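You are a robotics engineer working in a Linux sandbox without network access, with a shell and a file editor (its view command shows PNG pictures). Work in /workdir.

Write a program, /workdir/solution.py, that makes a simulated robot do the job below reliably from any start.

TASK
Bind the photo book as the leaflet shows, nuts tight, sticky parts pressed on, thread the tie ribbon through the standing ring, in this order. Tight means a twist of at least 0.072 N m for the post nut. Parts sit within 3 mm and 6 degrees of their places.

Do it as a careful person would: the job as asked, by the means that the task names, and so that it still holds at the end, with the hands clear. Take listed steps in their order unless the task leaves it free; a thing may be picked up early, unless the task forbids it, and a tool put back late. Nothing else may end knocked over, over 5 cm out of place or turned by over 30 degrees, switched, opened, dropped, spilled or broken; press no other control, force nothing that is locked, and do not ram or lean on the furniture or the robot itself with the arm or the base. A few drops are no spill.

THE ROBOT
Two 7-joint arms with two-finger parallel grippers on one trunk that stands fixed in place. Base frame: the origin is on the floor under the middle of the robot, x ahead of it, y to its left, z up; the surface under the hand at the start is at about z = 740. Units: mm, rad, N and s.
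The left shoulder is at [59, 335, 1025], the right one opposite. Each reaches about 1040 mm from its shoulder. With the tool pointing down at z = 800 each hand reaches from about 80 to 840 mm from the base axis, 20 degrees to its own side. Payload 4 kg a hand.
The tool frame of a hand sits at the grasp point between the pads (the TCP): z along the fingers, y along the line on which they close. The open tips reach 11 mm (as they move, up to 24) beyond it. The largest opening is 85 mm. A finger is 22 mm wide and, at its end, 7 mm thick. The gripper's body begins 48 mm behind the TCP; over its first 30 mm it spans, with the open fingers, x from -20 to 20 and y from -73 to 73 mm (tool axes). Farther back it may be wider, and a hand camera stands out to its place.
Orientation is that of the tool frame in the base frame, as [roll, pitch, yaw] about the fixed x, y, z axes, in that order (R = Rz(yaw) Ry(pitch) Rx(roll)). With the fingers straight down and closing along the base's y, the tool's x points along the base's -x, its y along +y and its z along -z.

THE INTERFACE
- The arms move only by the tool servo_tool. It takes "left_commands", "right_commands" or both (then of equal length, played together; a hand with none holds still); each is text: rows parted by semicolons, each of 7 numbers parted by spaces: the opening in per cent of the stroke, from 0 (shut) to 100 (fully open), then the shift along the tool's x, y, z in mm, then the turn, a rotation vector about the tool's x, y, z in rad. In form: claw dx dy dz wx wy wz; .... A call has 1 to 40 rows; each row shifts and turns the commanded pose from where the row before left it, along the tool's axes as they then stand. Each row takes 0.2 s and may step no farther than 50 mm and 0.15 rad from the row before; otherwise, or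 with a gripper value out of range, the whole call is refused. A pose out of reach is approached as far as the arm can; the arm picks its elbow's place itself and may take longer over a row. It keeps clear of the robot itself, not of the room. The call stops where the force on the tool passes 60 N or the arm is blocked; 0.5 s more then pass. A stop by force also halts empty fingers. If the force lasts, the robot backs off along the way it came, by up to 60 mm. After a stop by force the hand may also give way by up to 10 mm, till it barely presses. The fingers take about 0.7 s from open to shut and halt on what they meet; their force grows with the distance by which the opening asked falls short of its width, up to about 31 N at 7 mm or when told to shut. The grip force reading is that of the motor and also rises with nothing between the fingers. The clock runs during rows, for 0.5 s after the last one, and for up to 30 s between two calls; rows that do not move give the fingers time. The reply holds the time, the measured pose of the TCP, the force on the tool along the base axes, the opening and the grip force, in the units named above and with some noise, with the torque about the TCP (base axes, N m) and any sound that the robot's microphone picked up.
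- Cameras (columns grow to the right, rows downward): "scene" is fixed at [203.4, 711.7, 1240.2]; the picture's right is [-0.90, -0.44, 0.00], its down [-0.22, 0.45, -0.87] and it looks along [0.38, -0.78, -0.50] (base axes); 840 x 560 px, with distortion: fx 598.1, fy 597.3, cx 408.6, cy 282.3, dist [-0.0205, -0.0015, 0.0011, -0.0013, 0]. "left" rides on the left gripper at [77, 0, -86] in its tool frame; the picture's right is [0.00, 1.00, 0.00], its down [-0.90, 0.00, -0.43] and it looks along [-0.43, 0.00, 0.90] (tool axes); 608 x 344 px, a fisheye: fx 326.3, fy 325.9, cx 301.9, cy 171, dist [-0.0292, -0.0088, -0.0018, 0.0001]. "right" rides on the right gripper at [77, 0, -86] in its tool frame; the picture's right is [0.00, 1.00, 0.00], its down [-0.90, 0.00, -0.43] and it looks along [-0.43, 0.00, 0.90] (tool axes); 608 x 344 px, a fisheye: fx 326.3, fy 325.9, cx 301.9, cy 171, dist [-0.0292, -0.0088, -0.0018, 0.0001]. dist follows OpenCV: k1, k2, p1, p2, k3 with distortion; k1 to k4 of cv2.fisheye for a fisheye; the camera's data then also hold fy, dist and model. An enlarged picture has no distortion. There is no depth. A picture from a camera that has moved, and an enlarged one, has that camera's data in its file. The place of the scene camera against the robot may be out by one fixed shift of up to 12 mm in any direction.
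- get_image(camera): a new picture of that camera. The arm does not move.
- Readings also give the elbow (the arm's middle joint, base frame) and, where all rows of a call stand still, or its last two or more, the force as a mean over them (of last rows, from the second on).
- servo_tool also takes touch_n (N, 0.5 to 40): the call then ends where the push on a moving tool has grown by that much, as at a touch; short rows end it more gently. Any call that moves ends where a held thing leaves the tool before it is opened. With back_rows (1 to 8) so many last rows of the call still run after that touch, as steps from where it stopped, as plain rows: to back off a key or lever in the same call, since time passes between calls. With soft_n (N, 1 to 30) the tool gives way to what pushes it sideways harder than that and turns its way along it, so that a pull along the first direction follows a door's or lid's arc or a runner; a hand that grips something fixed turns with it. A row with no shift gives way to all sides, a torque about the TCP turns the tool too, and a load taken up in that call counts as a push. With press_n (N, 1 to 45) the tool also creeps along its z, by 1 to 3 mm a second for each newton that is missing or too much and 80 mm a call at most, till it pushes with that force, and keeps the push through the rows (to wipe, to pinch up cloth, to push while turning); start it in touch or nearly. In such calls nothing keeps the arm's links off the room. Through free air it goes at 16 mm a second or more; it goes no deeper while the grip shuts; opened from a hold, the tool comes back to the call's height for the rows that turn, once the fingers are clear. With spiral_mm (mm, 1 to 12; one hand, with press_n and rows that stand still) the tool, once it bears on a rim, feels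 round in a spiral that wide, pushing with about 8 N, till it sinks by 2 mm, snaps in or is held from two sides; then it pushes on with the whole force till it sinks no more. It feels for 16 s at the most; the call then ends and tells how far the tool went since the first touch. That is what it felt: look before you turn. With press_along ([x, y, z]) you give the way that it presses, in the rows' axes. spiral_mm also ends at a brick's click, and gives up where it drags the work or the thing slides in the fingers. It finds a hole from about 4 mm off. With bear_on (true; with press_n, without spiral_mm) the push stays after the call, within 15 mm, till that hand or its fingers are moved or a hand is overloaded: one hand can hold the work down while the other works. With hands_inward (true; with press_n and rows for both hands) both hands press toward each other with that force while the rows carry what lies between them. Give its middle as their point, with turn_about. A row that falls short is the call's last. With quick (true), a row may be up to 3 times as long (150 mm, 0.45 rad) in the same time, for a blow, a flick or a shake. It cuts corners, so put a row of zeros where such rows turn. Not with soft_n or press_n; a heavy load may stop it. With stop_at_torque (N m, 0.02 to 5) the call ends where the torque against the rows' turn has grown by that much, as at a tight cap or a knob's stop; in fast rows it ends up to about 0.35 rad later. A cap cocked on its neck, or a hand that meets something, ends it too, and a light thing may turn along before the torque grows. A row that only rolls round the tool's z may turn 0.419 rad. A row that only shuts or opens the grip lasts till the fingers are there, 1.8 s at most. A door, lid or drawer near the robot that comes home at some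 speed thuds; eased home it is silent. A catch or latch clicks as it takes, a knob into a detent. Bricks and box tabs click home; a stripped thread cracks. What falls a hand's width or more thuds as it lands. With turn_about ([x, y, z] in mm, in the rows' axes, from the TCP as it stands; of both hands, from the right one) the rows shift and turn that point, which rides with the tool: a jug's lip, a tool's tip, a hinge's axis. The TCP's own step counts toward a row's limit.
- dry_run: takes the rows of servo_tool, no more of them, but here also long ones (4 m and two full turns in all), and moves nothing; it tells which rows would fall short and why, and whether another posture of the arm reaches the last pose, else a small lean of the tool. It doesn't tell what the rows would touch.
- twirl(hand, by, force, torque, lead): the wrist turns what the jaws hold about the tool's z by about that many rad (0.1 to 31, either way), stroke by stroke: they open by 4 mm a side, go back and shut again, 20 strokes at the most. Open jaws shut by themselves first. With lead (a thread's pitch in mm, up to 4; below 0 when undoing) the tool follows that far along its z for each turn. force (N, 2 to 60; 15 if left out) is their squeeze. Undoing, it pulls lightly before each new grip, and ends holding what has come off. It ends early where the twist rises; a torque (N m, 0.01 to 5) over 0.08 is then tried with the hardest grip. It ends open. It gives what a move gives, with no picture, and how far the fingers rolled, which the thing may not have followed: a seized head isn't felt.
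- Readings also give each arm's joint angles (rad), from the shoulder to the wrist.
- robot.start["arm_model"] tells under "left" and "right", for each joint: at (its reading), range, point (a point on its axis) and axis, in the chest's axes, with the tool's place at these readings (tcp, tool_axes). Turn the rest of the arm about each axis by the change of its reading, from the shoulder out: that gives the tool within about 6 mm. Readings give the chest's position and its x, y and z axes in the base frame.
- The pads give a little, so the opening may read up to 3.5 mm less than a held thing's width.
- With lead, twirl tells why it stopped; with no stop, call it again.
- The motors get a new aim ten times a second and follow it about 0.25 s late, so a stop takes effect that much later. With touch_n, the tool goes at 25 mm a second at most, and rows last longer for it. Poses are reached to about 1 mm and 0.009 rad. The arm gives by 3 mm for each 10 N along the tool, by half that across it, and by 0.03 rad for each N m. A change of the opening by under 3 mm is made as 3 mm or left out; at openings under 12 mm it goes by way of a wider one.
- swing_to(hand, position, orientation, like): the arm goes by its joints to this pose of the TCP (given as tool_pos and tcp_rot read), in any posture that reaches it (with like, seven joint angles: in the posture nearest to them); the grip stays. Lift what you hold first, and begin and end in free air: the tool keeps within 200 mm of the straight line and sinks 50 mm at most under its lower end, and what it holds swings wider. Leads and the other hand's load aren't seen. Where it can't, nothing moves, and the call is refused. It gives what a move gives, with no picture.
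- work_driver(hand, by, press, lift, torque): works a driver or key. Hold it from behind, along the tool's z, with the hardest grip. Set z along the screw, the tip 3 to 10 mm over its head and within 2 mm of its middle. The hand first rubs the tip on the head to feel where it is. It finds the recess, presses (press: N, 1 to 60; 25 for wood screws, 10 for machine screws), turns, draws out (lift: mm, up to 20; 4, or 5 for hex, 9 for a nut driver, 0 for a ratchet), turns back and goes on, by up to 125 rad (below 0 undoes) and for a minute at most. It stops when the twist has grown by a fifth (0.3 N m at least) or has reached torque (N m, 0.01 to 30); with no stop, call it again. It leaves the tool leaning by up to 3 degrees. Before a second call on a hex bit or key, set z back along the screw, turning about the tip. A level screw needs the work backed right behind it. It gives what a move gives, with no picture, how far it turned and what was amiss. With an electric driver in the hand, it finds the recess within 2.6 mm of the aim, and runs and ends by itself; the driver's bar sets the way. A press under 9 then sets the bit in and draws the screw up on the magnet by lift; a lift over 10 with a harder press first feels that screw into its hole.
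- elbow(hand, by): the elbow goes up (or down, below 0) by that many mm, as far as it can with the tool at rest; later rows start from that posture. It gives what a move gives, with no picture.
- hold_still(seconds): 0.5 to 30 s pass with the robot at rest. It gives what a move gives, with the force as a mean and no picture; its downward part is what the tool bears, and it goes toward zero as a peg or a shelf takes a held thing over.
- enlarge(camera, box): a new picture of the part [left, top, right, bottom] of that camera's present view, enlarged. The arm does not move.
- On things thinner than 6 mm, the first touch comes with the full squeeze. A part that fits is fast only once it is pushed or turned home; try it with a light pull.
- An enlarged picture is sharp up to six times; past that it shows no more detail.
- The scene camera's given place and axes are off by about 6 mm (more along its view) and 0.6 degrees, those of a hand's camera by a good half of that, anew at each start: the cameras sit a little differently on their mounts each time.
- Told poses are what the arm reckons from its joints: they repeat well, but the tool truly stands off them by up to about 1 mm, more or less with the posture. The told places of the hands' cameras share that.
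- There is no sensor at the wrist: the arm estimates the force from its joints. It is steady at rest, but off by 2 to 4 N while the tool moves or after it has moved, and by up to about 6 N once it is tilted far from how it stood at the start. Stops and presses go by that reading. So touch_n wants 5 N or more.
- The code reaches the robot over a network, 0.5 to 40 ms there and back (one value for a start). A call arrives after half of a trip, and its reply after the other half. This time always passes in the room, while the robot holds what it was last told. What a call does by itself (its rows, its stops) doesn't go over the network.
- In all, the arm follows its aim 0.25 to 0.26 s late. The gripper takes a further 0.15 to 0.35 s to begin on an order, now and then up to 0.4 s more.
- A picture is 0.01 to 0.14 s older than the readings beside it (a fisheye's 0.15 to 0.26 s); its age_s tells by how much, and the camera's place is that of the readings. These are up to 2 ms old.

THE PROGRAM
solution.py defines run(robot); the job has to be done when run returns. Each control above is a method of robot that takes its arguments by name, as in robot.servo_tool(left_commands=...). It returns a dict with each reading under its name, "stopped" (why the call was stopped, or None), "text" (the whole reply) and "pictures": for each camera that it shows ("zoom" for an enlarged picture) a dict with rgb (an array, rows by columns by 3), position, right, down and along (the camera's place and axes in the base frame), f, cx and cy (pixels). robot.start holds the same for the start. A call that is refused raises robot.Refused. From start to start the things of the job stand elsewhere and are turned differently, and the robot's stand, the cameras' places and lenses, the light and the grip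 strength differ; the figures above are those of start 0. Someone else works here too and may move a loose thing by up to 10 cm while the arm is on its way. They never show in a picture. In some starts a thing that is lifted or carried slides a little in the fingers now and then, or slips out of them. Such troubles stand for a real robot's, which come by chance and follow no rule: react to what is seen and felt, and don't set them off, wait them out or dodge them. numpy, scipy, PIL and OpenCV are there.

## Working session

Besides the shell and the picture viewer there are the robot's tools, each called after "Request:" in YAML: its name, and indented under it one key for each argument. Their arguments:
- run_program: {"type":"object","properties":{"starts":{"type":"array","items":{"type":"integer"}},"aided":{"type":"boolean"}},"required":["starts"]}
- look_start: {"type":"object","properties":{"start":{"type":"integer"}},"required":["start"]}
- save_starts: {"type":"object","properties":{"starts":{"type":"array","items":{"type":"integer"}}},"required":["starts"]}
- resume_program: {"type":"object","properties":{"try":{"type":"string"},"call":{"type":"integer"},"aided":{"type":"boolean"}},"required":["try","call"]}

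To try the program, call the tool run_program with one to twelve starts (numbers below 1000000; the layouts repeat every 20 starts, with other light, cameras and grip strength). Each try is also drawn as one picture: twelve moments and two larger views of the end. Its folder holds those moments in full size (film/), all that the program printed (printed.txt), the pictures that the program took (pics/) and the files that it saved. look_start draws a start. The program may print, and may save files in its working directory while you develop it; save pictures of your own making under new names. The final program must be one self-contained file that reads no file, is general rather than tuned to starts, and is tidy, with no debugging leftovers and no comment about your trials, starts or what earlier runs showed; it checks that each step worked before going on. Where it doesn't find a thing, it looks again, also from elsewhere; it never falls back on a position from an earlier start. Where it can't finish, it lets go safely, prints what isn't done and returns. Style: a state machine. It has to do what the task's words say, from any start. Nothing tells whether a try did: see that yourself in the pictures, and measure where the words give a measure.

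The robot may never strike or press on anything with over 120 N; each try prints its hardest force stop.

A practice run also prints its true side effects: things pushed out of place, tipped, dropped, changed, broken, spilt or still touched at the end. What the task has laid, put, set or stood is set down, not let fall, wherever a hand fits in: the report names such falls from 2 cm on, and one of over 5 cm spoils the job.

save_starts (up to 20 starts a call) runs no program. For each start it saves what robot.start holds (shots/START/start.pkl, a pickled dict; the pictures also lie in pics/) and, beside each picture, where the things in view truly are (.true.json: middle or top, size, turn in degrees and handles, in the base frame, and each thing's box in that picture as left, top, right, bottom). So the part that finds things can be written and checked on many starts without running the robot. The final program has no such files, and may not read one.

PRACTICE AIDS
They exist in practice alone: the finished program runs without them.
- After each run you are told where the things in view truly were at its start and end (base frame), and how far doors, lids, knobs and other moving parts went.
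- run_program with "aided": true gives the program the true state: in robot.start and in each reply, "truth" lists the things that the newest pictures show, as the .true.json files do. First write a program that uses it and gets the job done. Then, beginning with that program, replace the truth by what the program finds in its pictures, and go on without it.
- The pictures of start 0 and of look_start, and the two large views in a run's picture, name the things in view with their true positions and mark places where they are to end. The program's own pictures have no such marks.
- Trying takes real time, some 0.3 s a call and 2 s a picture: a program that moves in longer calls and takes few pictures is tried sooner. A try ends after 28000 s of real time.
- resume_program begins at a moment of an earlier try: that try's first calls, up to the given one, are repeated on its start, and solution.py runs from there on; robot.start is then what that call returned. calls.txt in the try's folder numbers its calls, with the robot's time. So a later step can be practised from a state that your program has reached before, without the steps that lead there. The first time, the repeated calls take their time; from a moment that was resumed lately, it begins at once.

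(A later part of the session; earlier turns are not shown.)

```bash
cd /workdir; cat dev/sum.sh; dev/sum.sh 055 2>&1 | head -150; wc -l src/*.py; cat dev/h.py
```

```text
#!/bin/bash
# sum.sh RUN : troubles and the end of each try
for d in $(ls -d /workdir/runs/$1_* | sort -V); do echo "# $(basename $d)"; awk '/^==/{s=$2" "$3" pic "$9} /^While/{sub(/^While [^:]*: /,""); print "  ["s"] "$0} /left the tool|SOUND|SHORT/{print "  ["s"] "substr($0,5,110)} /^END|Error/{print "  "$0" (last "s")"}' $d/out.txt | cut -c1-170 | uniq; done
# 055_start101
  [9 SHEET pic 56] the blue page does not lie in its place.
  [10 SHEET pic 61] the blue page is not to be seen.
  [11 SHEET pic 71] the blue page is not to be seen.
  [12 SHEET pic 81] the blue page is not to be seen.
  [13 SHEET pic 91] the blue page is not to be seen.
  [14 SHEET pic 101] the blue page is not to be seen.
  END GIVEN_UP (last 14 SHEET pic 101)
# 055_start103
  [4 PARK_NUT pic 28] the fingers meet something beside the nut.
  [6 PARK_NUT pic 40] the fingers meet something beside the nut.
  [16 SHEET pic 85] STOP play/go/move/take stopped in row 4 (right hand): the held thing left the tool; the commanded pose is now 
  [16 SHEET pic 85] the right arm was stopped on its way.
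  [21 SHEET pic 107] the jaws have not closed on the spacer.
  [25 SET_NUT pic 122] the nut has moved.
      if time.time() > T0 + 60 * GUARD: raise TimeoutError("guard") (last 27 TIGHTEN_NUT pic 131)
  TimeoutError: guard (last 27 TIGHTEN_NUT pic 131)
# 055_start106
      if time.time() > T0 + 60 * GUARD: raise TimeoutError("guard") (last 24 TIGHTEN_NUT pic 110)
  TimeoutError: guard (last 24 TIGHTEN_NUT pic 110)
# 055_start108
  [4 PARK_NUT pic 28] the fingers meet something beside the nut.
  [5 PARK_NUT pic 33] the fingers meet something beside the nut.
  [6 PARK_NUT pic 37] the fingers meet something beside the nut.
  [7 PARK_NUT pic 41] the fingers meet something beside the nut.
  [8 PARK_NUT pic 45] the fingers meet something beside the nut.
  [9 PARK_NUT pic 49] the fingers meet something beside the nut.
  END GIVEN_UP (last 9 PARK_NUT pic 49)
# 055_start110
  [21 SET_NUT pic 98] the nut has moved.
  [22 SET_NUT pic 99] the nut has moved.
  [23 SET_NUT pic 106] the nut has moved.
  [24 SET_NUT pic 113] the nut has moved.
  [25 SET_NUT pic 120] the nut has moved.
  [26 SET_NUT pic 127] the nut has moved.
  END GIVEN_UP (last 26 SET_NUT pic 127)
# 055_start111
  [9 SHEET pic 56] STOP play/go/move/take stopped in row 6 (left hand): the held thing left the tool; the commanded pose is now t
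  [9 SHEET pic 56] the left arm was stopped on its way.
      if time.time() > T0 + 60 * GUARD: raise TimeoutError("guard") (last 25 TIGHTEN_NUT pic 115)
  TimeoutError: guard (last 25 TIGHTEN_NUT pic 115)
# 055_start112
  [5 PARK_NUT pic 36] the fingers meet something beside the nut.
  [6 PARK_NUT pic 41] the fingers meet something beside the nut.
      if time.time() > T0 + 60 * GUARD: raise TimeoutError("guard") (last 26 TIGHTEN_NUT pic 117)
  TimeoutError: guard (last 26 TIGHTEN_NUT pic 117)
# 055_start114
      if time.time() > T0 + 60 * GUARD: raise TimeoutError("guard") (last 24 TIGHTEN_NUT pic 113)
  TimeoutError: guard (last 24 TIGHTEN_NUT pic 113)
# 055_start115
  [5 PARK_NUT pic 36] the fingers meet something beside the nut.
  [6 PARK_NUT pic 41] the fingers meet something beside the nut.
  [7 PARK_NUT pic 45] the fingers meet something beside the nut.
  [8 PARK_NUT pic 49] the fingers meet something beside the nut.
  [10 GREEN_TAG pic 60] the green tag is not to be seen.
  [11 GREEN_TAG pic 69] the green tag is not to be seen.
  [12 GREEN_TAG pic 83] the green tag is not to be seen.
  [13 GREEN_TAG pic 93] the green tag is not to be seen.
  [14 GREEN_TAG pic 107] the green tag is not to be seen.
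  [15 GREEN_TAG pic 125] the green tag is not to be seen.
  END GIVEN_UP (last 15 GREEN_TAG pic 125)
# 055_start116
  [7 BACK_COVER pic 50] the back cover has shifted in the fingers.
  [11 SHEET pic 68] STOP play/go/move/take stopped in row 5 (right hand): the held thing left the tool; the commanded pose is now 
  [11 SHEET pic 68] the right arm was stopped on its way.
  [13 SHEET pic 78] the yellow page has shifted in the fingers.
  [14 SHEET pic 81] the posts do not show.
  [15 SHEET pic 88] the posts do not show.
  [16 SHEET pic 95] the posts do not show.
  [17 SHEET pic 102] the posts do not show.
  [18 SHEET pic 109] the posts do not show.
  END GIVEN_UP (last 18 SHEET pic 109)
# 055_start117
      if time.time() > T0 + 60 * GUARD: raise TimeoutError("guard") (last 24 TIGHTEN_NUT pic 109)
  TimeoutError: guard (last 24 TIGHTEN_NUT pic 109)
# 055_start118
  [4 PARK_NUT pic 28] the nut has moved.
      if time.time() > T0 + 60 * GUARD: raise TimeoutError("guard") (last 25 TIGHTEN_NUT pic 118)
  TimeoutError: guard (last 25 TIGHTEN_NUT pic 118)
   127 src/a_geometry.py
   340 src/b_robot.py
   319 src/c_measure.py
   284 src/d_parts.py
   315 src/e_hand.py
   301 src/e_ribbon.py
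   585 src/f_job.py
  2271 total


# ================= dev harness
import sys, pickle, time, base64, traceback
np.set_printoptions(precision=2, suppress=True, linewidth=200)
LOG, SNAPS, CALLS = [], [], [0]
STOP_AT, RESUME, T0, GUARD = None, None, time.time(), 45
def who(n=2):
    f, names = sys._getframe(n), []
    while f and len(names) < 6:
        if f.f_code.co_name in ("step", "_step", "run"): break
        if not f.f_code.co_name.startswith(("<", "_")): names.append(f.f_code.co_name)
        f = f.f_back
    return [x for x in names if x not in ("watch", "look_down", "look_round", "look")]
def show(p): return "None" if p is None else "%s rpy %s" % (place(p).round(1), np.degrees(Rotation.from_matrix(p[:3, :3]).as_euler("xyz")).round(1))
def state(a, what=""):
    r = a.link.readings
    print("   ", what, a.side, "t", r["time_s"], time.strftime("%H:%M:%S"), place(a.pose), "F", a.reading("force"), "w", a.width, "g", a.reading("gripper_force"))
_look = Arm.look
def look(self, point, radius, tag=""):
    v = _look(self, point, radius)
    LOG.append(dict(jpg=cv2.imencode(".jpg", v.rgb.astype(np.uint8)[..., ::-1], [cv2.IMWRITE_JPEG_QUALITY, 97, cv2.IMWRITE_JPEG_SAMPLING_FACTOR, cv2.IMWRITE_JPEG_SAMPLING_FACTOR_444])[1], f=v.told_focus, cx=v.centre[0], cy=v.centre[1], position=v.told[:3, 3], right=v.told[:3, 0], down=v.told[:3, 1], along=v.told[:3, 2],
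                    cam=self.side, tag=tag or (who() + [""])[0], mount=self.mount, zoom=self.zoom, width=self.width, point=np.array(point), radius=radius, grey=self.grey, tool=self.pose, marks=[], fits=[], state=CURRENT[0]))
    v.log, v.index = LOG[-1], len(LOG) - 1
    return v
Arm.look = look
CURRENT = [""]
_fit = fit_edges
def fit_edges(views, edges, pose, *a, **k):
    p, s = _fit(views, edges, pose, *a, **k)
    for v in views:
        v.log["marks"].append(v.project(apply(p, (edges(apply(inverse(p), v.eye)) if callable(edges) else edges)[:, :3]))); v.log["fits"].append((pose, p, s))
    print("    fit", [v.index for v in views], "/".join(who()[:2]), "%.2f" % s, show(p), "| moved", show(inverse(pose) @ p))
    return p, s
_body = fit_body
def fit_body(views, tint, body, guesses, *a):
    t = time.time(); p, s = _body(views, tint, body, guesses, *a)
    for v in views: v.log["marks"].append(v.project(apply(p, body))); v.log["fits"].append((guesses[0], p, s))
    print("    body", [v.index for v in views], "/".join(who()[:2]), "%.2f" % s, show(p), "tilt %.0f" % np.degrees(tilt(p)), "%.1fs" % (time.time() - t))
    return p, s
_hind = hindrances
def hindrances(sighting, grips, missed):
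    t = time.time(); s = _hind(sighting, grips, missed)
    if len(sighting.views) > 1: print("    hind", [v.index for v in sighting.views], "best", s.argmin(), np.sort(s)[:6].round(1), "%.1fs" % (time.time() - t))
    return s
_offset = offset
def offset(goal, pose):
    print("    off", show(inverse(goal) @ pose)); return _offset(goal, pose)
_call = Link.call
def call(self, control, **k):
    CALLS[0] += 1
    if time.time() > T0 + 60 * GUARD: raise TimeoutError("guard")
    r = _call(self, control, **k)
    side = "left" if "left_commands" in k or k.get("hand") == "left" else "right"
    if r.get("stopped"):
        print("    STOP", "/".join(who()[:4]), "touch" if "changed by as much" in r["stopped"] else r["stopped"][:150], r.get(side + "_tool_pos"), r.get(side + "_force"))
    if control == "twirl": print("    twirl", r["fingers rolled"], r.get(side + "_tool_pos"), r.get(side + "_force"), r.get(side + "_torque"), r.get(side + "_gripper_width"))
    for l in r.get("text", "").split("\n"):
        if "out of reach" in l: print("    SHORT", "/".join(who()[:4]), l[:250])
        if "sound" in l or "heard" in l or "microphone" in l: print("    SOUND", "/".join(who()[:4]), l[:200])
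    return r
Link.call = call
def traced(cls, name):
    f = getattr(cls, name)
    def _g(self, *a, **k):
        try: return f(self, *a, **k)
        finally: state(self, name)
    setattr(cls, name, _g)
for _n in ("jaws", "push"): traced(Hand, _n)
_onr = on_ribbon
def on_ribbon(views, frame, points):
    p = _onr(views, frame, points)
    for v in views: v.log["marks"].append(v.project(apply(frame, p[::max(1, len(p) // 150)]))); v.log["frame"] = frame
    print("    ribbon", [v.index for v in views], "/".join(who()[:2]), len(p), *((p.min(0), p.max(0)) if len(p) else ()))
    return p
_grips = ribbon_grips
def ribbon_grips(view, jig, n):
    t = time.time(); e, st = _grips(view, jig, n); print("    ends", view.index, [(place(inverse(jig) @ x)[:2].round(), round(np.degrees(heading(inverse(jig) @ x)) + 90), q) for x, q in e], len(st), "%.1fs" % (time.time() - t))
    view.log["marks"].append(view.project(np.array([apply(x, (d, 0, 0)) for x, _ in e for d in range(-22, 1, 2)] + [place(x) for x in st[::5]]).reshape(-1, 3))); view.log["jig"] = jig; return e, st
_pup = Threading.pinch_up
def pinch_up(self, target):
    print("    pinch", place(inverse(self.jig) @ target @ shift(-11, 0, 24))[:2].round(), "lean %.0f" % (180 - np.degrees(tilt(target)))); return _pup(self, target)
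Threading.pinch_up = pinch_up
_draw = Threading.draw
def draw(self, hand, *a):
    hand.look(place(self.hoop), 30, "taken"); return _draw(self, hand, *a)
Threading.draw = draw
_over = Threading.hand_over
def hand_over(self, lean, end):
    print("    over lean %.0f" % np.degrees(lean), end, "corner", self.corner()); return _over(self, lean, end)
Threading.hand_over = hand_over
_thr = Threading.push_through
def push_through(self, root, tip, height):
    c = self.corner(); print("    through root", root - c, "tip", tip - c, "droop %.0f" % -np.degrees(math.asin(unit(tip - root)[2]))); return _thr(self, root, tip, height)
Threading.push_through = push_through
_pw = peeling_way
def peeling_way(s):
    w = _pw(s)
    if w is not None: print("    PEEL", s.part.name, w)
    return w
def freeze(job):
    names = {v: k for k, v in globals().items() if isinstance(v, Part)}; names.update({p: i for i, p in enumerate(PAGES)})
    d = {k: v for k, v in vars(job).items() if k not in ("left", "right", "hands", "active", "left_at")}
    d["left_at"] = {names[k]: v for k, v in job.left_at.items()}; d["active"] = job.active and job.active.side
    d["H"] = [{k: (names[v] if k == "part" and v is not None else v) for k, v in vars(h).items() if k not in ("link", "chain", "overview")} for h in job.hands]
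    return pickle.dumps(d)
def thaw(job, blob):
    d = pickle.loads(blob); part = lambda k: PAGES[k] if isinstance(k, int) else globals()[k]
    for h, hd in zip(job.hands, d.pop("H")):
        vars(h).update(hd); h.part = None if h.part is None else part(h.part)
    vars(job).update(d); job.left_at = {part(k): v for k, v in d["left_at"].items()}; job.active = d["active"] and getattr(job, d["active"])
def experiment(job, st): return st
def run(robot):
    sys.stdout = open("out.txt", "w"); model = robot.start.get("arm_model")
    global RESUME
    RESUME = RESUME if robot.start['time_s'] > 0 else None
    try:
        if RESUME:
            name, CALLS[0], blob, model = pickle.loads(base64.b64decode(RESUME)); robot.start["arm_model"] = model
        job, st = Job(robot), State.FIND_JIG
        if RESUME: thaw(job, blob); st = experiment(job, State[name])
        while st not in (State.DONE, State.GIVEN_UP):
            CURRENT[0] = st.name; SNAPS.append((st.name, CALLS[0], freeze(job), model))
            print("==", len(SNAPS) - 1, st.name, "call", CALLS[0], "t", job.left.link.readings["time_s"], "pic", len(LOG), "laid", job.laid, "fail", job.failures, time.strftime("%H:%M:%S")); sys.stdout.flush()
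            if st.name == STOP_AT: break
            st = job.step(st)
        print("END", st.name); job.finish()
    except Exception:
        traceback.print_exc(file=sys.stdout)
    finally:
        pickle.dump(LOG, open("log.pkl", "wb")); pickle.dump(SNAPS, open("snaps.pkl", "wb")); sys.stdout.flush()
```

```bash
cd /workdir; cat src/f_job.py
```

```text
# ---------------------------------------------------------------- the job

SHEETS = [sheet for leaf in PAGES for sheet in (leaf, SPACER)] + [FRONT_COVER]
FLOORS = np.cumsum([BACK_COVER.thickness] + [sheet.thickness for sheet in SHEETS])
STACK_TOP = FLOORS[-1]
THREAD_PITCH = 0.8
NUT_TORQUE = 0.1
ATTEMPTS = 6
BOTH_WAYS = (0, math.pi)

GREEN_TAG_SEAT = shift(45.5, 0, -1.35)
HEART_SEAT = shift(-11, 0, 3)
WHITE_TAG_SEAT = shift(45, 0, 3)
RING_SEAT = shift(34, 0, 4.5)

COVER_SPOT = shift(-35, -110, JIG_FLOOR)
RING_SPOT = shift(42, -103, JIG_FLOOR)
NUT_SPOTS = [shift(80, -128, JIG_FLOOR), shift(80, -82, JIG_FLOOR)]


class State(enum.Enum):
    FIND_JIG = "finding the jig"
    CALIBRATE = "measuring the cameras"
    PARK_COVER = "laying out the back cover"
    PARK_RING = "laying out the standing ring"
    PARK_NUT = "laying out the nuts"
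    GREEN_TAG = "laying the green tag in the jig"
    BACK_COVER = "laying the back cover in the jig"
    PRESS_COVER = "pressing the back cover on the green tag"
    SHEET = "stacking the pages, the spacers and the front cover"
    SQUARE = "squaring the stack"
    SET_NUT = "setting the nuts on the posts"
    TIGHTEN_NUT = "tightening the nuts"
    TRIM_TAG = "keeping the green tag in its place"
    HEART = "sticking on the heart"
    WHITE_TAG = "sticking on the white tag"
    RING = "sticking on the standing ring"
    RIBBON = "threading the ribbon"
    DONE = "done"
    GIVEN_UP = "given up"


def offset(goal, pose):
    """How far a pose is off its goal: sideways, in height, in heading and in tilt (degrees)."""
    miss = inverse(goal) @ pose
    return np.array([gap(place(miss), (0, 0)), abs(miss[2, 3]), *np.degrees([abs(heading(miss)), tilt(miss)])])


class Job:
    """The steps of the leaflet. Each state's method checks its work and returns the next state."""

    def __init__(self, robot):
        link = Link(robot)
        self.left, self.right = self.hands = Hand(link, "left"), Hand(link, "right")
        self.active = None
        self.jig = self.cover = self.front = self.ring = self.home = None
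        self.nuts = [None] * len(POSTS)
        self.books, self.left_at, self.emptied, self.faults = {}, {}, [], []
        self.laid = self.tight = self.failures = 0
        self.nut_height = POST_TOP

    # ------------------------------------------------------------ finding and taking

    def rest(self, hand):
        y = hand.sign * 335 if self.jig is None else self.jig[1, 3] + hand.sign * 380
        hand.travel(level(390, y, 940, hand.sign * QUARTER) @ FINGERS_DOWN)

    def use(self, hand):
        """Hands the table over to one arm."""
        if self.active is not hand:
            self.rest(self.left if hand is self.right else self.right)
            self.active = hand
        return hand

    def nearer_hand(self, point):
        return min(self.hands, key=lambda hand: gap(hand.chain.shoulder, point))

    def board(self, hand):
        """The middle of the board on a hand's side of the jig."""
        return apply(self.jig, (-244 * hand.sign, -83, 756.5 - JIG_HEIGHT))

    def is_loose(self, part, pose):
        """Whether a thing at a pose is not the other kit's, not the ribbon and not one that is known."""
        x, y, _ = local = apply(inverse(self.jig), place(pose))
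        if part.tint is BRASS:
            known = [place(thing) for thing in (*self.nuts, self.ring) if thing is not None] + list(apply(self.jig, POSTS))
            return not (y > 70 and (x > 250 or abs(x) < 60)) and all(gap(spot, place(pose)) > 13 for spot in known)
        return not (y > 70 and x > 250) and (part is not SPACER or gap(local, POSTS.mean(0)) > 6)

    def spots(self, part, view):
        """Where a wide view shows a part, on the boards and the table or on the book."""
        top = JIG_HEIGHT + FLOORS[min(self.laid, len(SHEETS))]

        def over_book(pose):
            return (abs(apply(inverse(self.jig), view.on_plane(view.project(place(pose)), top))[:2]) < (80, 45)).all()

        found = [pose for pose in part.spot(part, view, RACK - 2) if not over_book(pose)]
        if self.failures and view.shows(place(self.jig)):
            found += [pose for pose in part.spot(part, view, top) if over_book(pose)]
        return sorted((pose for pose in found if self.is_loose(part, pose)), key=lambda pose: gap(place(pose), place(self.jig)))

    def guesses(self, hand, part):
        """Where a part may be: where it was left or seen before, and then what ever wider looking about shows."""
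        if part in self.left_at:
            yield self.left_at.pop(part)
        if hand.overview is not None and part.body is None and not self.failures:
            yield from [pose for pose in self.spots(part, hand.overview)
                        if all(gap(place(pose), spot) > 15 for spot in self.emptied)][:1]
        for out, ahead, yaw in ((25, 0, 90), (-150, 20, 90), (0, 25, 0), (100, -50, 135), (100, 60, 45),
                                (-230, 0, 45), (-100, -130, 90), (-100, 130, 135)):
            try:
                view = hand.watch(self.board(hand) + (ahead, hand.sign * out, 0), 210, 370, hand.sign * math.radians(yaw))
            except OutOfSight:
                continue
            hand.overview = view if out == 25 else hand.overview
            yield from self.spots(part, view)[:3]

    def find(self, hand, part):
        self.use(hand)
        refuted = []
        for guess in self.guesses(hand, part):
            if sum(gap(place(guess), spot) < 10 for spot in refuted) > 1:
                continue
            try:
                sighting = hand.inspect(part, guess, self.failures > 0)
            except OutOfSight:
                sighting = None
            if sighting is not None:
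                return sighting
            refuted.append(place(guess))
        raise Trouble(f"the {part.name} is not to be seen")

    def pick_up(self, hand, part, goal, yaws, known=None):
        """Takes a flat part by its first hold. If that is barred, the part is first put back by another."""
        make_grip = hand.shallow_grip if part is HEART else hand.level_grip
        for _ in range(3):
            sighting = self.find(hand, part) if known is None else Sighting(part, known, [])
            if on_rack(sighting.pose) and sighting.views and self.home is None:
                self.home = sighting.pose
                self.emptied.append(place(self.home))
            home = self.jig @ COVER_SPOT if self.home is None else self.home
            usual = make_grip(sighting, part.holds[0], goal, yaws)
            hemmed_in = len(sighting.views) > 1 and (self.failures > 2 or not sighting.lies_free)
            others = [make_grip(sighting, hold, home, BOTH_WAYS) for hold in part.holds[1:] if hemmed_in]
            grips = [usual] * (usual is not None) + [grip._replace(drawback=0.8) for grip in others if grip is not None]
            if not grips:
                raise Trouble(f"the {part.name} lies out of reach")
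            grip = grips[hindrances(sighting, grips, hand.missed).argmin()]
            self.left_at[part] = sighting.pose
            hand.take(sighting, grip)
            if grip is usual:
                return
            hand.set_down(hand.aim_for(home))
            self.left_at[part] = home
        raise Trouble(f"the {part.name} cannot be taken as it has to be")

    def stands_at(self, pose, spot):
        return pose is not None and tilt(pose) < 0.2 and np.linalg.norm(place(pose) - place(self.jig @ spot)) < 9

    def upend(self, part, spot, needed_now):
        """Takes a nut or the ring as it lies, stands it on the jig's base, and returns its pose.

        One that stands wedged in on the bare board stays there until it is needed.
        """
        hand = self.right
        sighting = self.find(hand, part)
        if self.stands_at(sighting.pose, spot):
            return levelled(sighting.pose)
        grips = [hand.within_reach(sighting, grip, 0.2) for grip in upending_grips(part, sighting.pose)]
        scores = hindrances(sighting, grips, hand.missed)
        if not needed_now and sighting.pose[2, 3] < BOARD + 2 and tilt(sighting.pose) < 0.2 and scores.min() > 1:
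            return sighting.pose
        scores += [0.05 * (sighting.pose @ grip.pose)[:3, 0] @ self.jig[:3, 0] for grip in grips]
        grip = next((grips[k] for k in scores.argsort() if hand.suits(sighting.pose @ grips[k].pose)), None)
        if grip is None:
            raise Trouble(f"the {part.name} lies out of reach")
        self.left_at[part] = sighting.pose
        hand.take(sighting, grip)
        hand.stand_up(self.jig @ spot)
        self.left_at[part] = self.jig @ spot
        sighting = hand.inspect(part, self.jig @ spot)
        if sighting is None or not self.stands_at(sighting.pose, spot):
            raise Trouble(f"the {part.name} does not stand")
        return levelled(sighting.pose)

    # ------------------------------------------------------------ laying and checking

    def measure_jig(self, hand):
        view = hand.look_down(place(self.jig @ JIG_BASE), 150, 300)
        pose = clearest([view], JIG_EDGES, variations(self.jig, x=span(12, 1.5), y=span(12, 1.5), yaw=span(0.06, 0.015)), 1.5)
        pose, _ = fit_edges([view], JIG_EDGES, pose, LYING, (3, 2))
        pose, share = fit_edges([view], JIG_EDGES, pose, leeway(2, 2, 1, 0, 0, 1), (1.5, 1.5))
        if share < 0.6:
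            raise Trouble("the jig does not show clearly")
        self.jig = level(*place(pose)[:2], JIG_HEIGHT, heading(pose))

    def measure_laid(self, hand, part, goal):
        """The pose of a flat part that should lie at a goal, or None if it does not show there."""
        view = hand.look_down(apply(goal, (0, 0, part.thickness)), part.radius + 5)
        guess = clearest([view], part.edges, variations(goal, x=span(4, 1), y=span(4, 1), yaw=span(0.1, 0.025)), 0.7)
        pose, share = fit_edges([view], part.edges, guess, leeway(3, 3, 2, 2, 2, 3), (2, 1, 1, 1))
        return pose if share > 0.5 and (part not in (BACK_COVER, *SHEETS) or shows_sheet(part, view, pose)) else None

    def in_place(self, hand, part, goal, limits):
        """The pose of a flat part if it lies at a goal within limits, or else None."""
        pose = self.measure_laid(self.use(hand), part, goal)
        if pose is not None and (offset(goal, pose) > limits).any():
            self.left_at[part] = pose
            return None
        return pose

    def lay(self, hand, part, goal, limits, put):
        """Has a flat part put at a goal, unless a try before has left it there, and returns its pose."""
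        pose = self.in_place(hand, part, goal, limits) if self.failures else None
        if pose is None:
            put(self.use(hand), part, goal)
            pose = self.in_place(hand, part, goal, limits)
        if pose is None:
            raise Trouble(f"the {part.name} does not lie in its place")
        return pose

    def book(self, hand):
        """The back cover's pose as one hand measures it."""
        if hand.side not in self.books:
            cover = self.measure_laid(self.use(hand), BACK_COVER, self.jig)
            if cover is None:
                raise Trouble("the back cover does not show in the jig")
            self.books[hand.side] = levelled(cover)
        return self.books[hand.side]

    def onto_posts(self, hand, seat, posts, floor, depth):
        """Lowers the held part over posts; tells how far it went down on them."""
        for _ in range(3):
            beside = self.book(hand) @ shift(28, 0, POST_TOP + 6) @ seat
            hand.carry(hand.eased(hand.aim_for(beside), place(beside), reach=UTMOST_REACH - 5))
            view = hand.look(apply(self.book(hand), posts.mean(0) + (14, 0, POST_TOP + 3)), 48)
            hand.regauge(view)
            book = measure_posts(view, self.book(hand), posts, floor + 1)
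            if book is None:
                raise Trouble("the posts do not show")
            over = raised(book, POST_TOP) @ seat
            target = hand.eased(hand.aim_for(over), place(over), reach=UTMOST_REACH)
            hand.approach(target, (6, 4.5, 3, 1.5))
            hand.lower(raised(target, -depth), 5)
            hand.check_hold()
            sunk = target[2, 3] - hand.pose[2, 3] + JIG_HEIGHT - book[2, 3]
            if sunk > 1.4:
                self.books[hand.side] = book
                return sunk
            hand.move(raised(target, 6), pace=5)
        raise Trouble(f"the {hand.part.name} does not go onto the posts")

    def put_aside(self, hand, part, goal):
        self.pick_up(hand, part, goal, BOTH_WAYS)
        hand.set_down(hand.aim_for(goal))

    def put_in_recess(self, hand, part, goal):
        self.pick_up(hand, part, goal, BOTH_WAYS)
        hand.carry(hand.aim_for(raised(goal, 16)))
        hand.regauge()
        target = hand.aim_for(goal)
        hand.approach(target, (14, 10, 7, 4))
        hand.lower(raised(target, 0.2))
        hand.go(*(hand.aim_for(goal @ shift(0, way, 0)) for way in (0.8, 0.8, -0.8, -0.8, 0)), pace=1)
        hand.release(6)

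    def put_between_guides(self, hand, part, goal):
        self.pick_up(hand, part, goal, BOTH_WAYS[::-1], None if self.failures else self.cover)
        hand.carry(hand.aim_for(raised(goal, 20)))
        hand.regauge()
        target = hand.aim_for(goal)
        hand.approach(target, (18, 16, 14, 12))
        if not hand.lower(raised(target, 2.5), 8) and hand.pose[2, 3] > target[2, 3] + 4:
            raise Trouble("the back cover does not go between the guides")
        hand.release(12)

    def put_on_posts(self, hand, part, goal):
        floor, seat = FLOORS[self.laid], shift(POSTS[0, 0] - part.holes, 0, 0)
        self.pick_up(hand, part, raised(goal, POST_TOP + 6 - floor), BOTH_WAYS[::-1] if part.holes else BOTH_WAYS)
        self.onto_posts(hand, seat, POSTS, floor, 5)
        lowest = 12 + 12 * math.sin(math.pi - tilt(hand.pose))
        hand.go(hand.aim_for(raised(self.book(hand), max(floor + 3, lowest)) @ seat), pace=3, touch_n=8)
        hand.release(8)

    def put_on_cover(self, hand, part, goal):
        self.pick_up(hand, part, goal, BOTH_WAYS)
        hand.carry(hand.eased(hand.aim_for(raised(goal, 16)), place(goal)))
        if part is not HEART:
            hand.regauge()
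        hand.lay_loosely(goal)
        hand.release(6)

    def slide_in(self, hand, pose, goal):
        """Takes the green tag by its head and slides it under the book."""
        grip = hand.level_grip(Sighting(GREEN_TAG, pose, []), GREEN_TAG.holds[0], goal, BOTH_WAYS)
        if grip is None:
            raise Trouble("the green tag is out of reach")
        hand.opening = grip.width + 8
        hand.travel(raised(pose @ grip.pose, HOVER + 15))
        hand.approach(pose @ grip.pose, (HOVER + 5, HOVER))
        hand.close_on(GREEN_TAG, pose, grip)
        hand.part = None
        hand.go(hand.aim_for(goal), pace=1, touch_n=8)
        hand.release(6)

    def stick_on(self, part, seat, glue):
        """Lays a flat sticky part on the front cover and presses on it above its glue."""
        hand, goal = self.right, self.front_cover() @ seat
        pose = self.lay(hand, part, goal, (2.4, 2.7, 4.5, 5), self.put_on_cover)
        hand.press(apply(pose, (*glue, part.thickness)), heading(goal))
        if self.in_place(hand, part, goal, (2.9, 3, 5.8, 5)) is None:
            if self.failures < 2:
                raise Trouble(f"the {part.name} has shifted under the press")
            self.faults.append(f"the {part.name} has shifted under the press")

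    def front_cover(self):
        """The front cover's pose as the right hand measures it."""
        if self.front is None:
            hand = self.use(self.right)
            pose = self.in_place(hand, FRONT_COVER, raised(self.book(hand), FLOORS[-2]), (5, 2.5, 5, 3))
            if pose is None:
                raise Trouble("the front cover does not show on the book")
            self.front = raised(levelled(pose), max(0, JIG_HEIGHT + FLOORS[-2] - pose[2, 3]))
        return self.front

    def nut_on_post(self, hand, post):
        """Whether a nut shows on a post; its height there is noted."""
        guess = raised(post, STACK_TOP + 2)
        pose = upright_nut(hand.look_round(NUT.middle(guess), NUT.radius + 10), guess)
        if pose is not None:
            self.nut_height, self.nuts[self.tight] = pose[2, 3] - post[2, 3], pose
        return pose is not None

    # ------------------------------------------------------------ the states

    def find_jig(self):
        hand = self.use(self.left)
        for x, y, yaw in ((540, 10, 90), (480, -20, 45), (620, -20, 0), (540, 90, 0), (540, -90, 60)):
            view = hand.watch(np.array([x, y, JIG_HEIGHT + JIG_FLOOR]), 260, 450, math.radians(yaw))
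            hand.grey = table_grey([view])
            self.jig = spot_jig(view)
            if self.jig is not None:
                self.right.wall = self.jig[1, 3] - 600
                return State.CALIBRATE
        raise Trouble("the jig is not to be seen")

    def calibrate(self):
        for hand in self.hands:
            self.use(hand)
            middle = self.board(hand)
            views = [hand.watch(middle, 170, distance, hand.sign * math.radians(yaw + 15 * self.failures), math.radians(slope))
                     for yaw, slope, distance in ((0, 65, 330), (45, 80, 260), (90, 65, 260), (90, 90, 330), (135, 70, 260), (180, 80, 260))]
            hand.grey = table_grey(views)
            calibrate(hand, views, middle)
        self.measure_jig(self.right)
        return State.PARK_COVER

    def park_cover(self):
        self.cover = self.lay(self.right, BACK_COVER, self.jig @ COVER_SPOT, (6, 3, 8, 5), self.put_aside)
        return State.PARK_RING

    def park_ring(self):
        self.ring = self.upend(RING, RING_SPOT, False)
        return State.PARK_NUT

    def park_nut(self):
        slot = sum(nut is not None for nut in self.nuts)
        self.nuts[slot] = self.upend(NUT, NUT_SPOTS[slot], False)
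        return State.PARK_NUT if slot + 1 < len(POSTS) else State.GREEN_TAG

    def green_tag(self):
        self.measure_jig(self.use(self.right))
        self.right.overview = None
        self.lay(self.right, GREEN_TAG, self.jig @ GREEN_TAG_SEAT, (2.3, 3, 3.5, 3.3), self.put_in_recess)
        return State.BACK_COVER

    def back_cover(self):
        self.measure_jig(self.use(self.right))
        self.left_at.setdefault(BACK_COVER, self.cover)
        self.lay(self.right, BACK_COVER, self.jig, (2, 3.5, 2, 4), self.put_between_guides)
        return State.PRESS_COVER

    def press_cover(self):
        hand = self.use(self.right)
        hand.press(apply(self.jig, (30, 0, BACK_COVER.thickness)), heading(self.jig), 25)
        self.book(self.right)
        self.book(self.left)
        return State.SHEET

    def sheet(self):
        part = SHEETS[self.laid]
        hand = self.right if part is SPACER else self.left
        goal = self.book(hand) @ shift(POSTS[0, 0] - part.holes, 0, FLOORS[self.laid])
        self.lay(hand, part, goal, (2.5, 2.5, 4.5, 4), self.put_on_posts)
        self.laid += 1
        return State.SHEET if self.laid < len(SHEETS) else State.SQUARE

    def square(self):
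        hand = self.use(self.nearer_hand(place(self.jig)))
        book = self.book(hand)
        grips = (book @ pinch((24, 0, 11), yaw, 58, lean) for lean in LEANS for yaw in BOTH_WAYS[::-hand.sign])
        target = next((grip for grip in grips if hand.suits(grip)), None)
        if target is None:
            raise Trouble("the stack is out of reach")
        hand.opening = 74
        hand.travel(raised(target, HOVER))
        hand.approach(target, (HOVER - 2, HOVER - 4, HOVER - 6))
        if not hand.go(target, pace=3, touch_n=9):
            raise Trouble("the fingers do not pass the stack")
        hand.jaws(54)
        hand.release(14)
        if self.in_place(hand, FRONT_COVER, raised(book, FLOORS[-2]), (2, 2.5, 2.5, 3)) is None:
            raise Trouble("the stack is not square")
        return State.SET_NUT

    def set_nut(self):
        slot = self.tight
        hand = self.nearer_hand(apply(self.jig, POSTS[slot]))
        if self.failures and self.nut_on_post(self.use(hand), self.book(hand) @ shift(*POSTS[slot])):
            return State.TIGHTEN_NUT
        pose, self.nuts[slot] = self.nuts[slot], None
        if not self.stands_at(pose, NUT_SPOTS[slot]):
            if pose is not None:
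                self.left_at[NUT] = pose
            pose = self.upend(NUT, NUT_SPOTS[slot], True)
        self.left_at[NUT] = level(*place(pose)[:2], JIG_HEIGHT + JIG_FLOOR, heading(self.jig))
        hold = NUT.holds[0]
        grip = Grip(pinch(hold.point, math.pi if hand is self.left else 0, hold.width), hold.width, 10)
        self.use(hand).take(Sighting(NUT, self.left_at[NUT], []), grip)
        self.nut_height = POST_TOP - self.onto_posts(hand, shift(*POSTS[slot]), POSTS[slot:], STACK_TOP, 6)
        return State.TIGHTEN_NUT

    def tighten_nut(self):
        hand, width = self.active, NUT.holds[0].width
        post = levelled(self.book(hand) @ shift(*POSTS[self.tight]))
        hand.part = None
        for _ in range(9):
            if hand.width > width + 2:
                hand.opening = width + 8
                far = np.linalg.norm(place(hand.pose) - place(post)) > 75
                yaw = hand.sign * QUARTER if far else heading(hand.pose @ inverse(FINGERS_DOWN))
                tips = apply(post, (0, 0, max(self.nut_height, STACK_TOP) + 2.5))
                target = hand.eased(pinch(tips, yaw, width), tips, reach=UTMOST_REACH)
                if far:
                    hand.travel(raised(target, HOVER))
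                hand.go(target, pace=2, touch_n=9)
            reply = hand.link.call("twirl", hand=hand.side, by=7.5, lead=THREAD_PITCH, torque=NUT_TORQUE)
            hand.forget_aim()
            self.nut_height -= THREAD_PITCH * reply["fingers rolled"] / (2 * math.pi)
            tight = "torque asked for" in (reply["stopped"] or "")
            if tight:
                break
        hand.opening = width + 8
        hand.withdraw()
        if not self.nut_on_post(hand, post):
            if self.failures:
                return State.SET_NUT
            raise Trouble("the nut does not show on its post")
        if not tight or self.nut_height > STACK_TOP + 1.5:
            raise Trouble("the nut is not tight")
        self.tight += 1
        return State.SET_NUT if self.tight < len(POSTS) else State.TRIM_TAG

    def trim_tag(self):
        """Turning the nuts rocks the book, and the green tag may creep out from under it."""
        hand = self.use(self.right)
        for tries_left in (2, 1, 0):
            self.measure_jig(hand)
            goal = self.jig @ GREEN_TAG_SEAT
            pose = measure_tag_head(hand.look_down(apply(goal, (25, 0, 0)), 40), goal)
            if pose is not None and (offset(goal, pose) < (1.9, 2, 3.5, 5)).all():
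                return State.HEART
            if pose is not None and tries_left and self.failures < 2:
                self.slide_in(hand, pose, goal)
        self.faults.append("the green tag does not show in its place")
        return State.HEART

    def heart(self):
        self.stick_on(HEART, HEART_SEAT, (0, 2))
        return State.WHITE_TAG

    def white_tag(self):
        self.stick_on(WHITE_TAG, WHITE_TAG_SEAT, (-13, 0))
        return State.RING

    def ring_on(self):
        hand, goal = self.use(self.right), self.front_cover() @ RING_SEAT
        pose, self.ring = self.ring, None
        if not self.stands_at(pose, RING_SPOT):
            if pose is not None:
                self.left_at[RING] = pose
            pose = self.upend(RING, RING_SPOT, True)
        self.left_at[RING] = level(*place(pose), heading(goal) + wrap(heading(pose) - heading(goal), math.pi))
        sighting = Sighting(RING, self.left_at[RING], [])
        grip = hand.shallow_grip(sighting, RING.holds[0], goal, BOTH_WAYS)
        if grip is None:
            raise Trouble("the standing ring lies out of reach")
        hand.take(sighting, grip)
        hand.carry(hand.eased(hand.aim_for(raised(goal, 16)), place(goal)))
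        hand.lay_loosely(goal)
        self.left_at[RING], hand.part = goal, None
        hand.jaws(12)
        hand.push(22)
        hand.withdraw()
        sighting = hand.inspect(RING, goal)
        if sighting is None:
            raise Trouble("the standing ring does not show in its place")
        pose = level(*place(sighting.pose)[:2], goal[2, 3], heading(goal) + wrap(heading(sighting.pose) - heading(goal), math.pi))
        if (offset(goal, pose) > (2.6, 2, 5.5, 5)).any():
            raise Trouble("the standing ring has stuck beside its place")
        self.ring = pose
        return State.RIBBON

    def ribbon(self):
        hoop = self.ring @ level(0, 0, HOOP_HEIGHT, -QUARTER)
        giver = self.use(self.nearer_hand(place(hoop)))
        taker = self.left if giver is self.right else self.right
        threading = Threading(giver, taker, self.jig, hoop)
        outlet, drawn = None, False
        if self.failures:
            threading.step_aside(taker)
            self.rest(taker)
            outlet, drawn = threading.check()
        if outlet is None:
            try:
                lean = threading.hand_over(*threading.insert(threading.fetch(self.failures)))
            except Trouble:
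                threading.break_off()
                raise
            threading.draw(self.use(taker), threading.taking, (lean, lean / 2, 0, 0))
            self.use(giver)
        elif not drawn:
            threading.draw_on(outlet)
        if not drawn and not threading.check()[1]:
            raise Trouble("the ribbon does not run well through the standing ring")
        return State.DONE

    # ------------------------------------------------------------ the machine

    def step(self, state):
        """Works one state, and after a trouble tries it again a few times."""
        methods = {State.FIND_JIG: self.find_jig, State.CALIBRATE: self.calibrate, State.PARK_COVER: self.park_cover,
                   State.PARK_RING: self.park_ring, State.PARK_NUT: self.park_nut, State.GREEN_TAG: self.green_tag,
                   State.BACK_COVER: self.back_cover, State.PRESS_COVER: self.press_cover, State.SHEET: self.sheet,
                   State.SQUARE: self.square, State.SET_NUT: self.set_nut, State.TIGHTEN_NUT: self.tighten_nut,
                   State.TRIM_TAG: self.trim_tag, State.HEART: self.heart, State.WHITE_TAG: self.white_tag,
                   State.RING: self.ring_on, State.RIBBON: self.ribbon}
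        try:
            following = methods[state]()
        except Trouble as trouble:
            print(f"While {state.value}: {trouble}.")
            self.failures += 1
            self.recover()
            return state if self.failures < ATTEMPTS else State.GIVEN_UP
        self.failures, self.home = 0, None
        self.left_at.clear()
        return following

    def recover(self):
        try:
            self.active.let_go()
        except Trouble as trouble:
            print(f"While letting go: {trouble}.")

    def finish(self):
        for hand in self.hands:
            try:
                hand.opening = FULL_OPENING
                self.rest(hand)
            except Trouble as trouble:
                print(f"While clearing the hands: {trouble}.")


def run(robot):
    job, state = Job(robot), State.FIND_JIG
    while state not in (State.DONE, State.GIVEN_UP):
        last, state = state, job.step(state)
    job.finish()
    if state is State.GIVEN_UP:
        steps = list(State)
        job.faults += [step.value for step in steps[steps.index(last):steps.index(State.DONE)]]
    if job.faults:
        print("Not done as asked:", "; ".join(job.faults))
    else:
        print("The photo book is bound and the ribbon is threaded.")
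```

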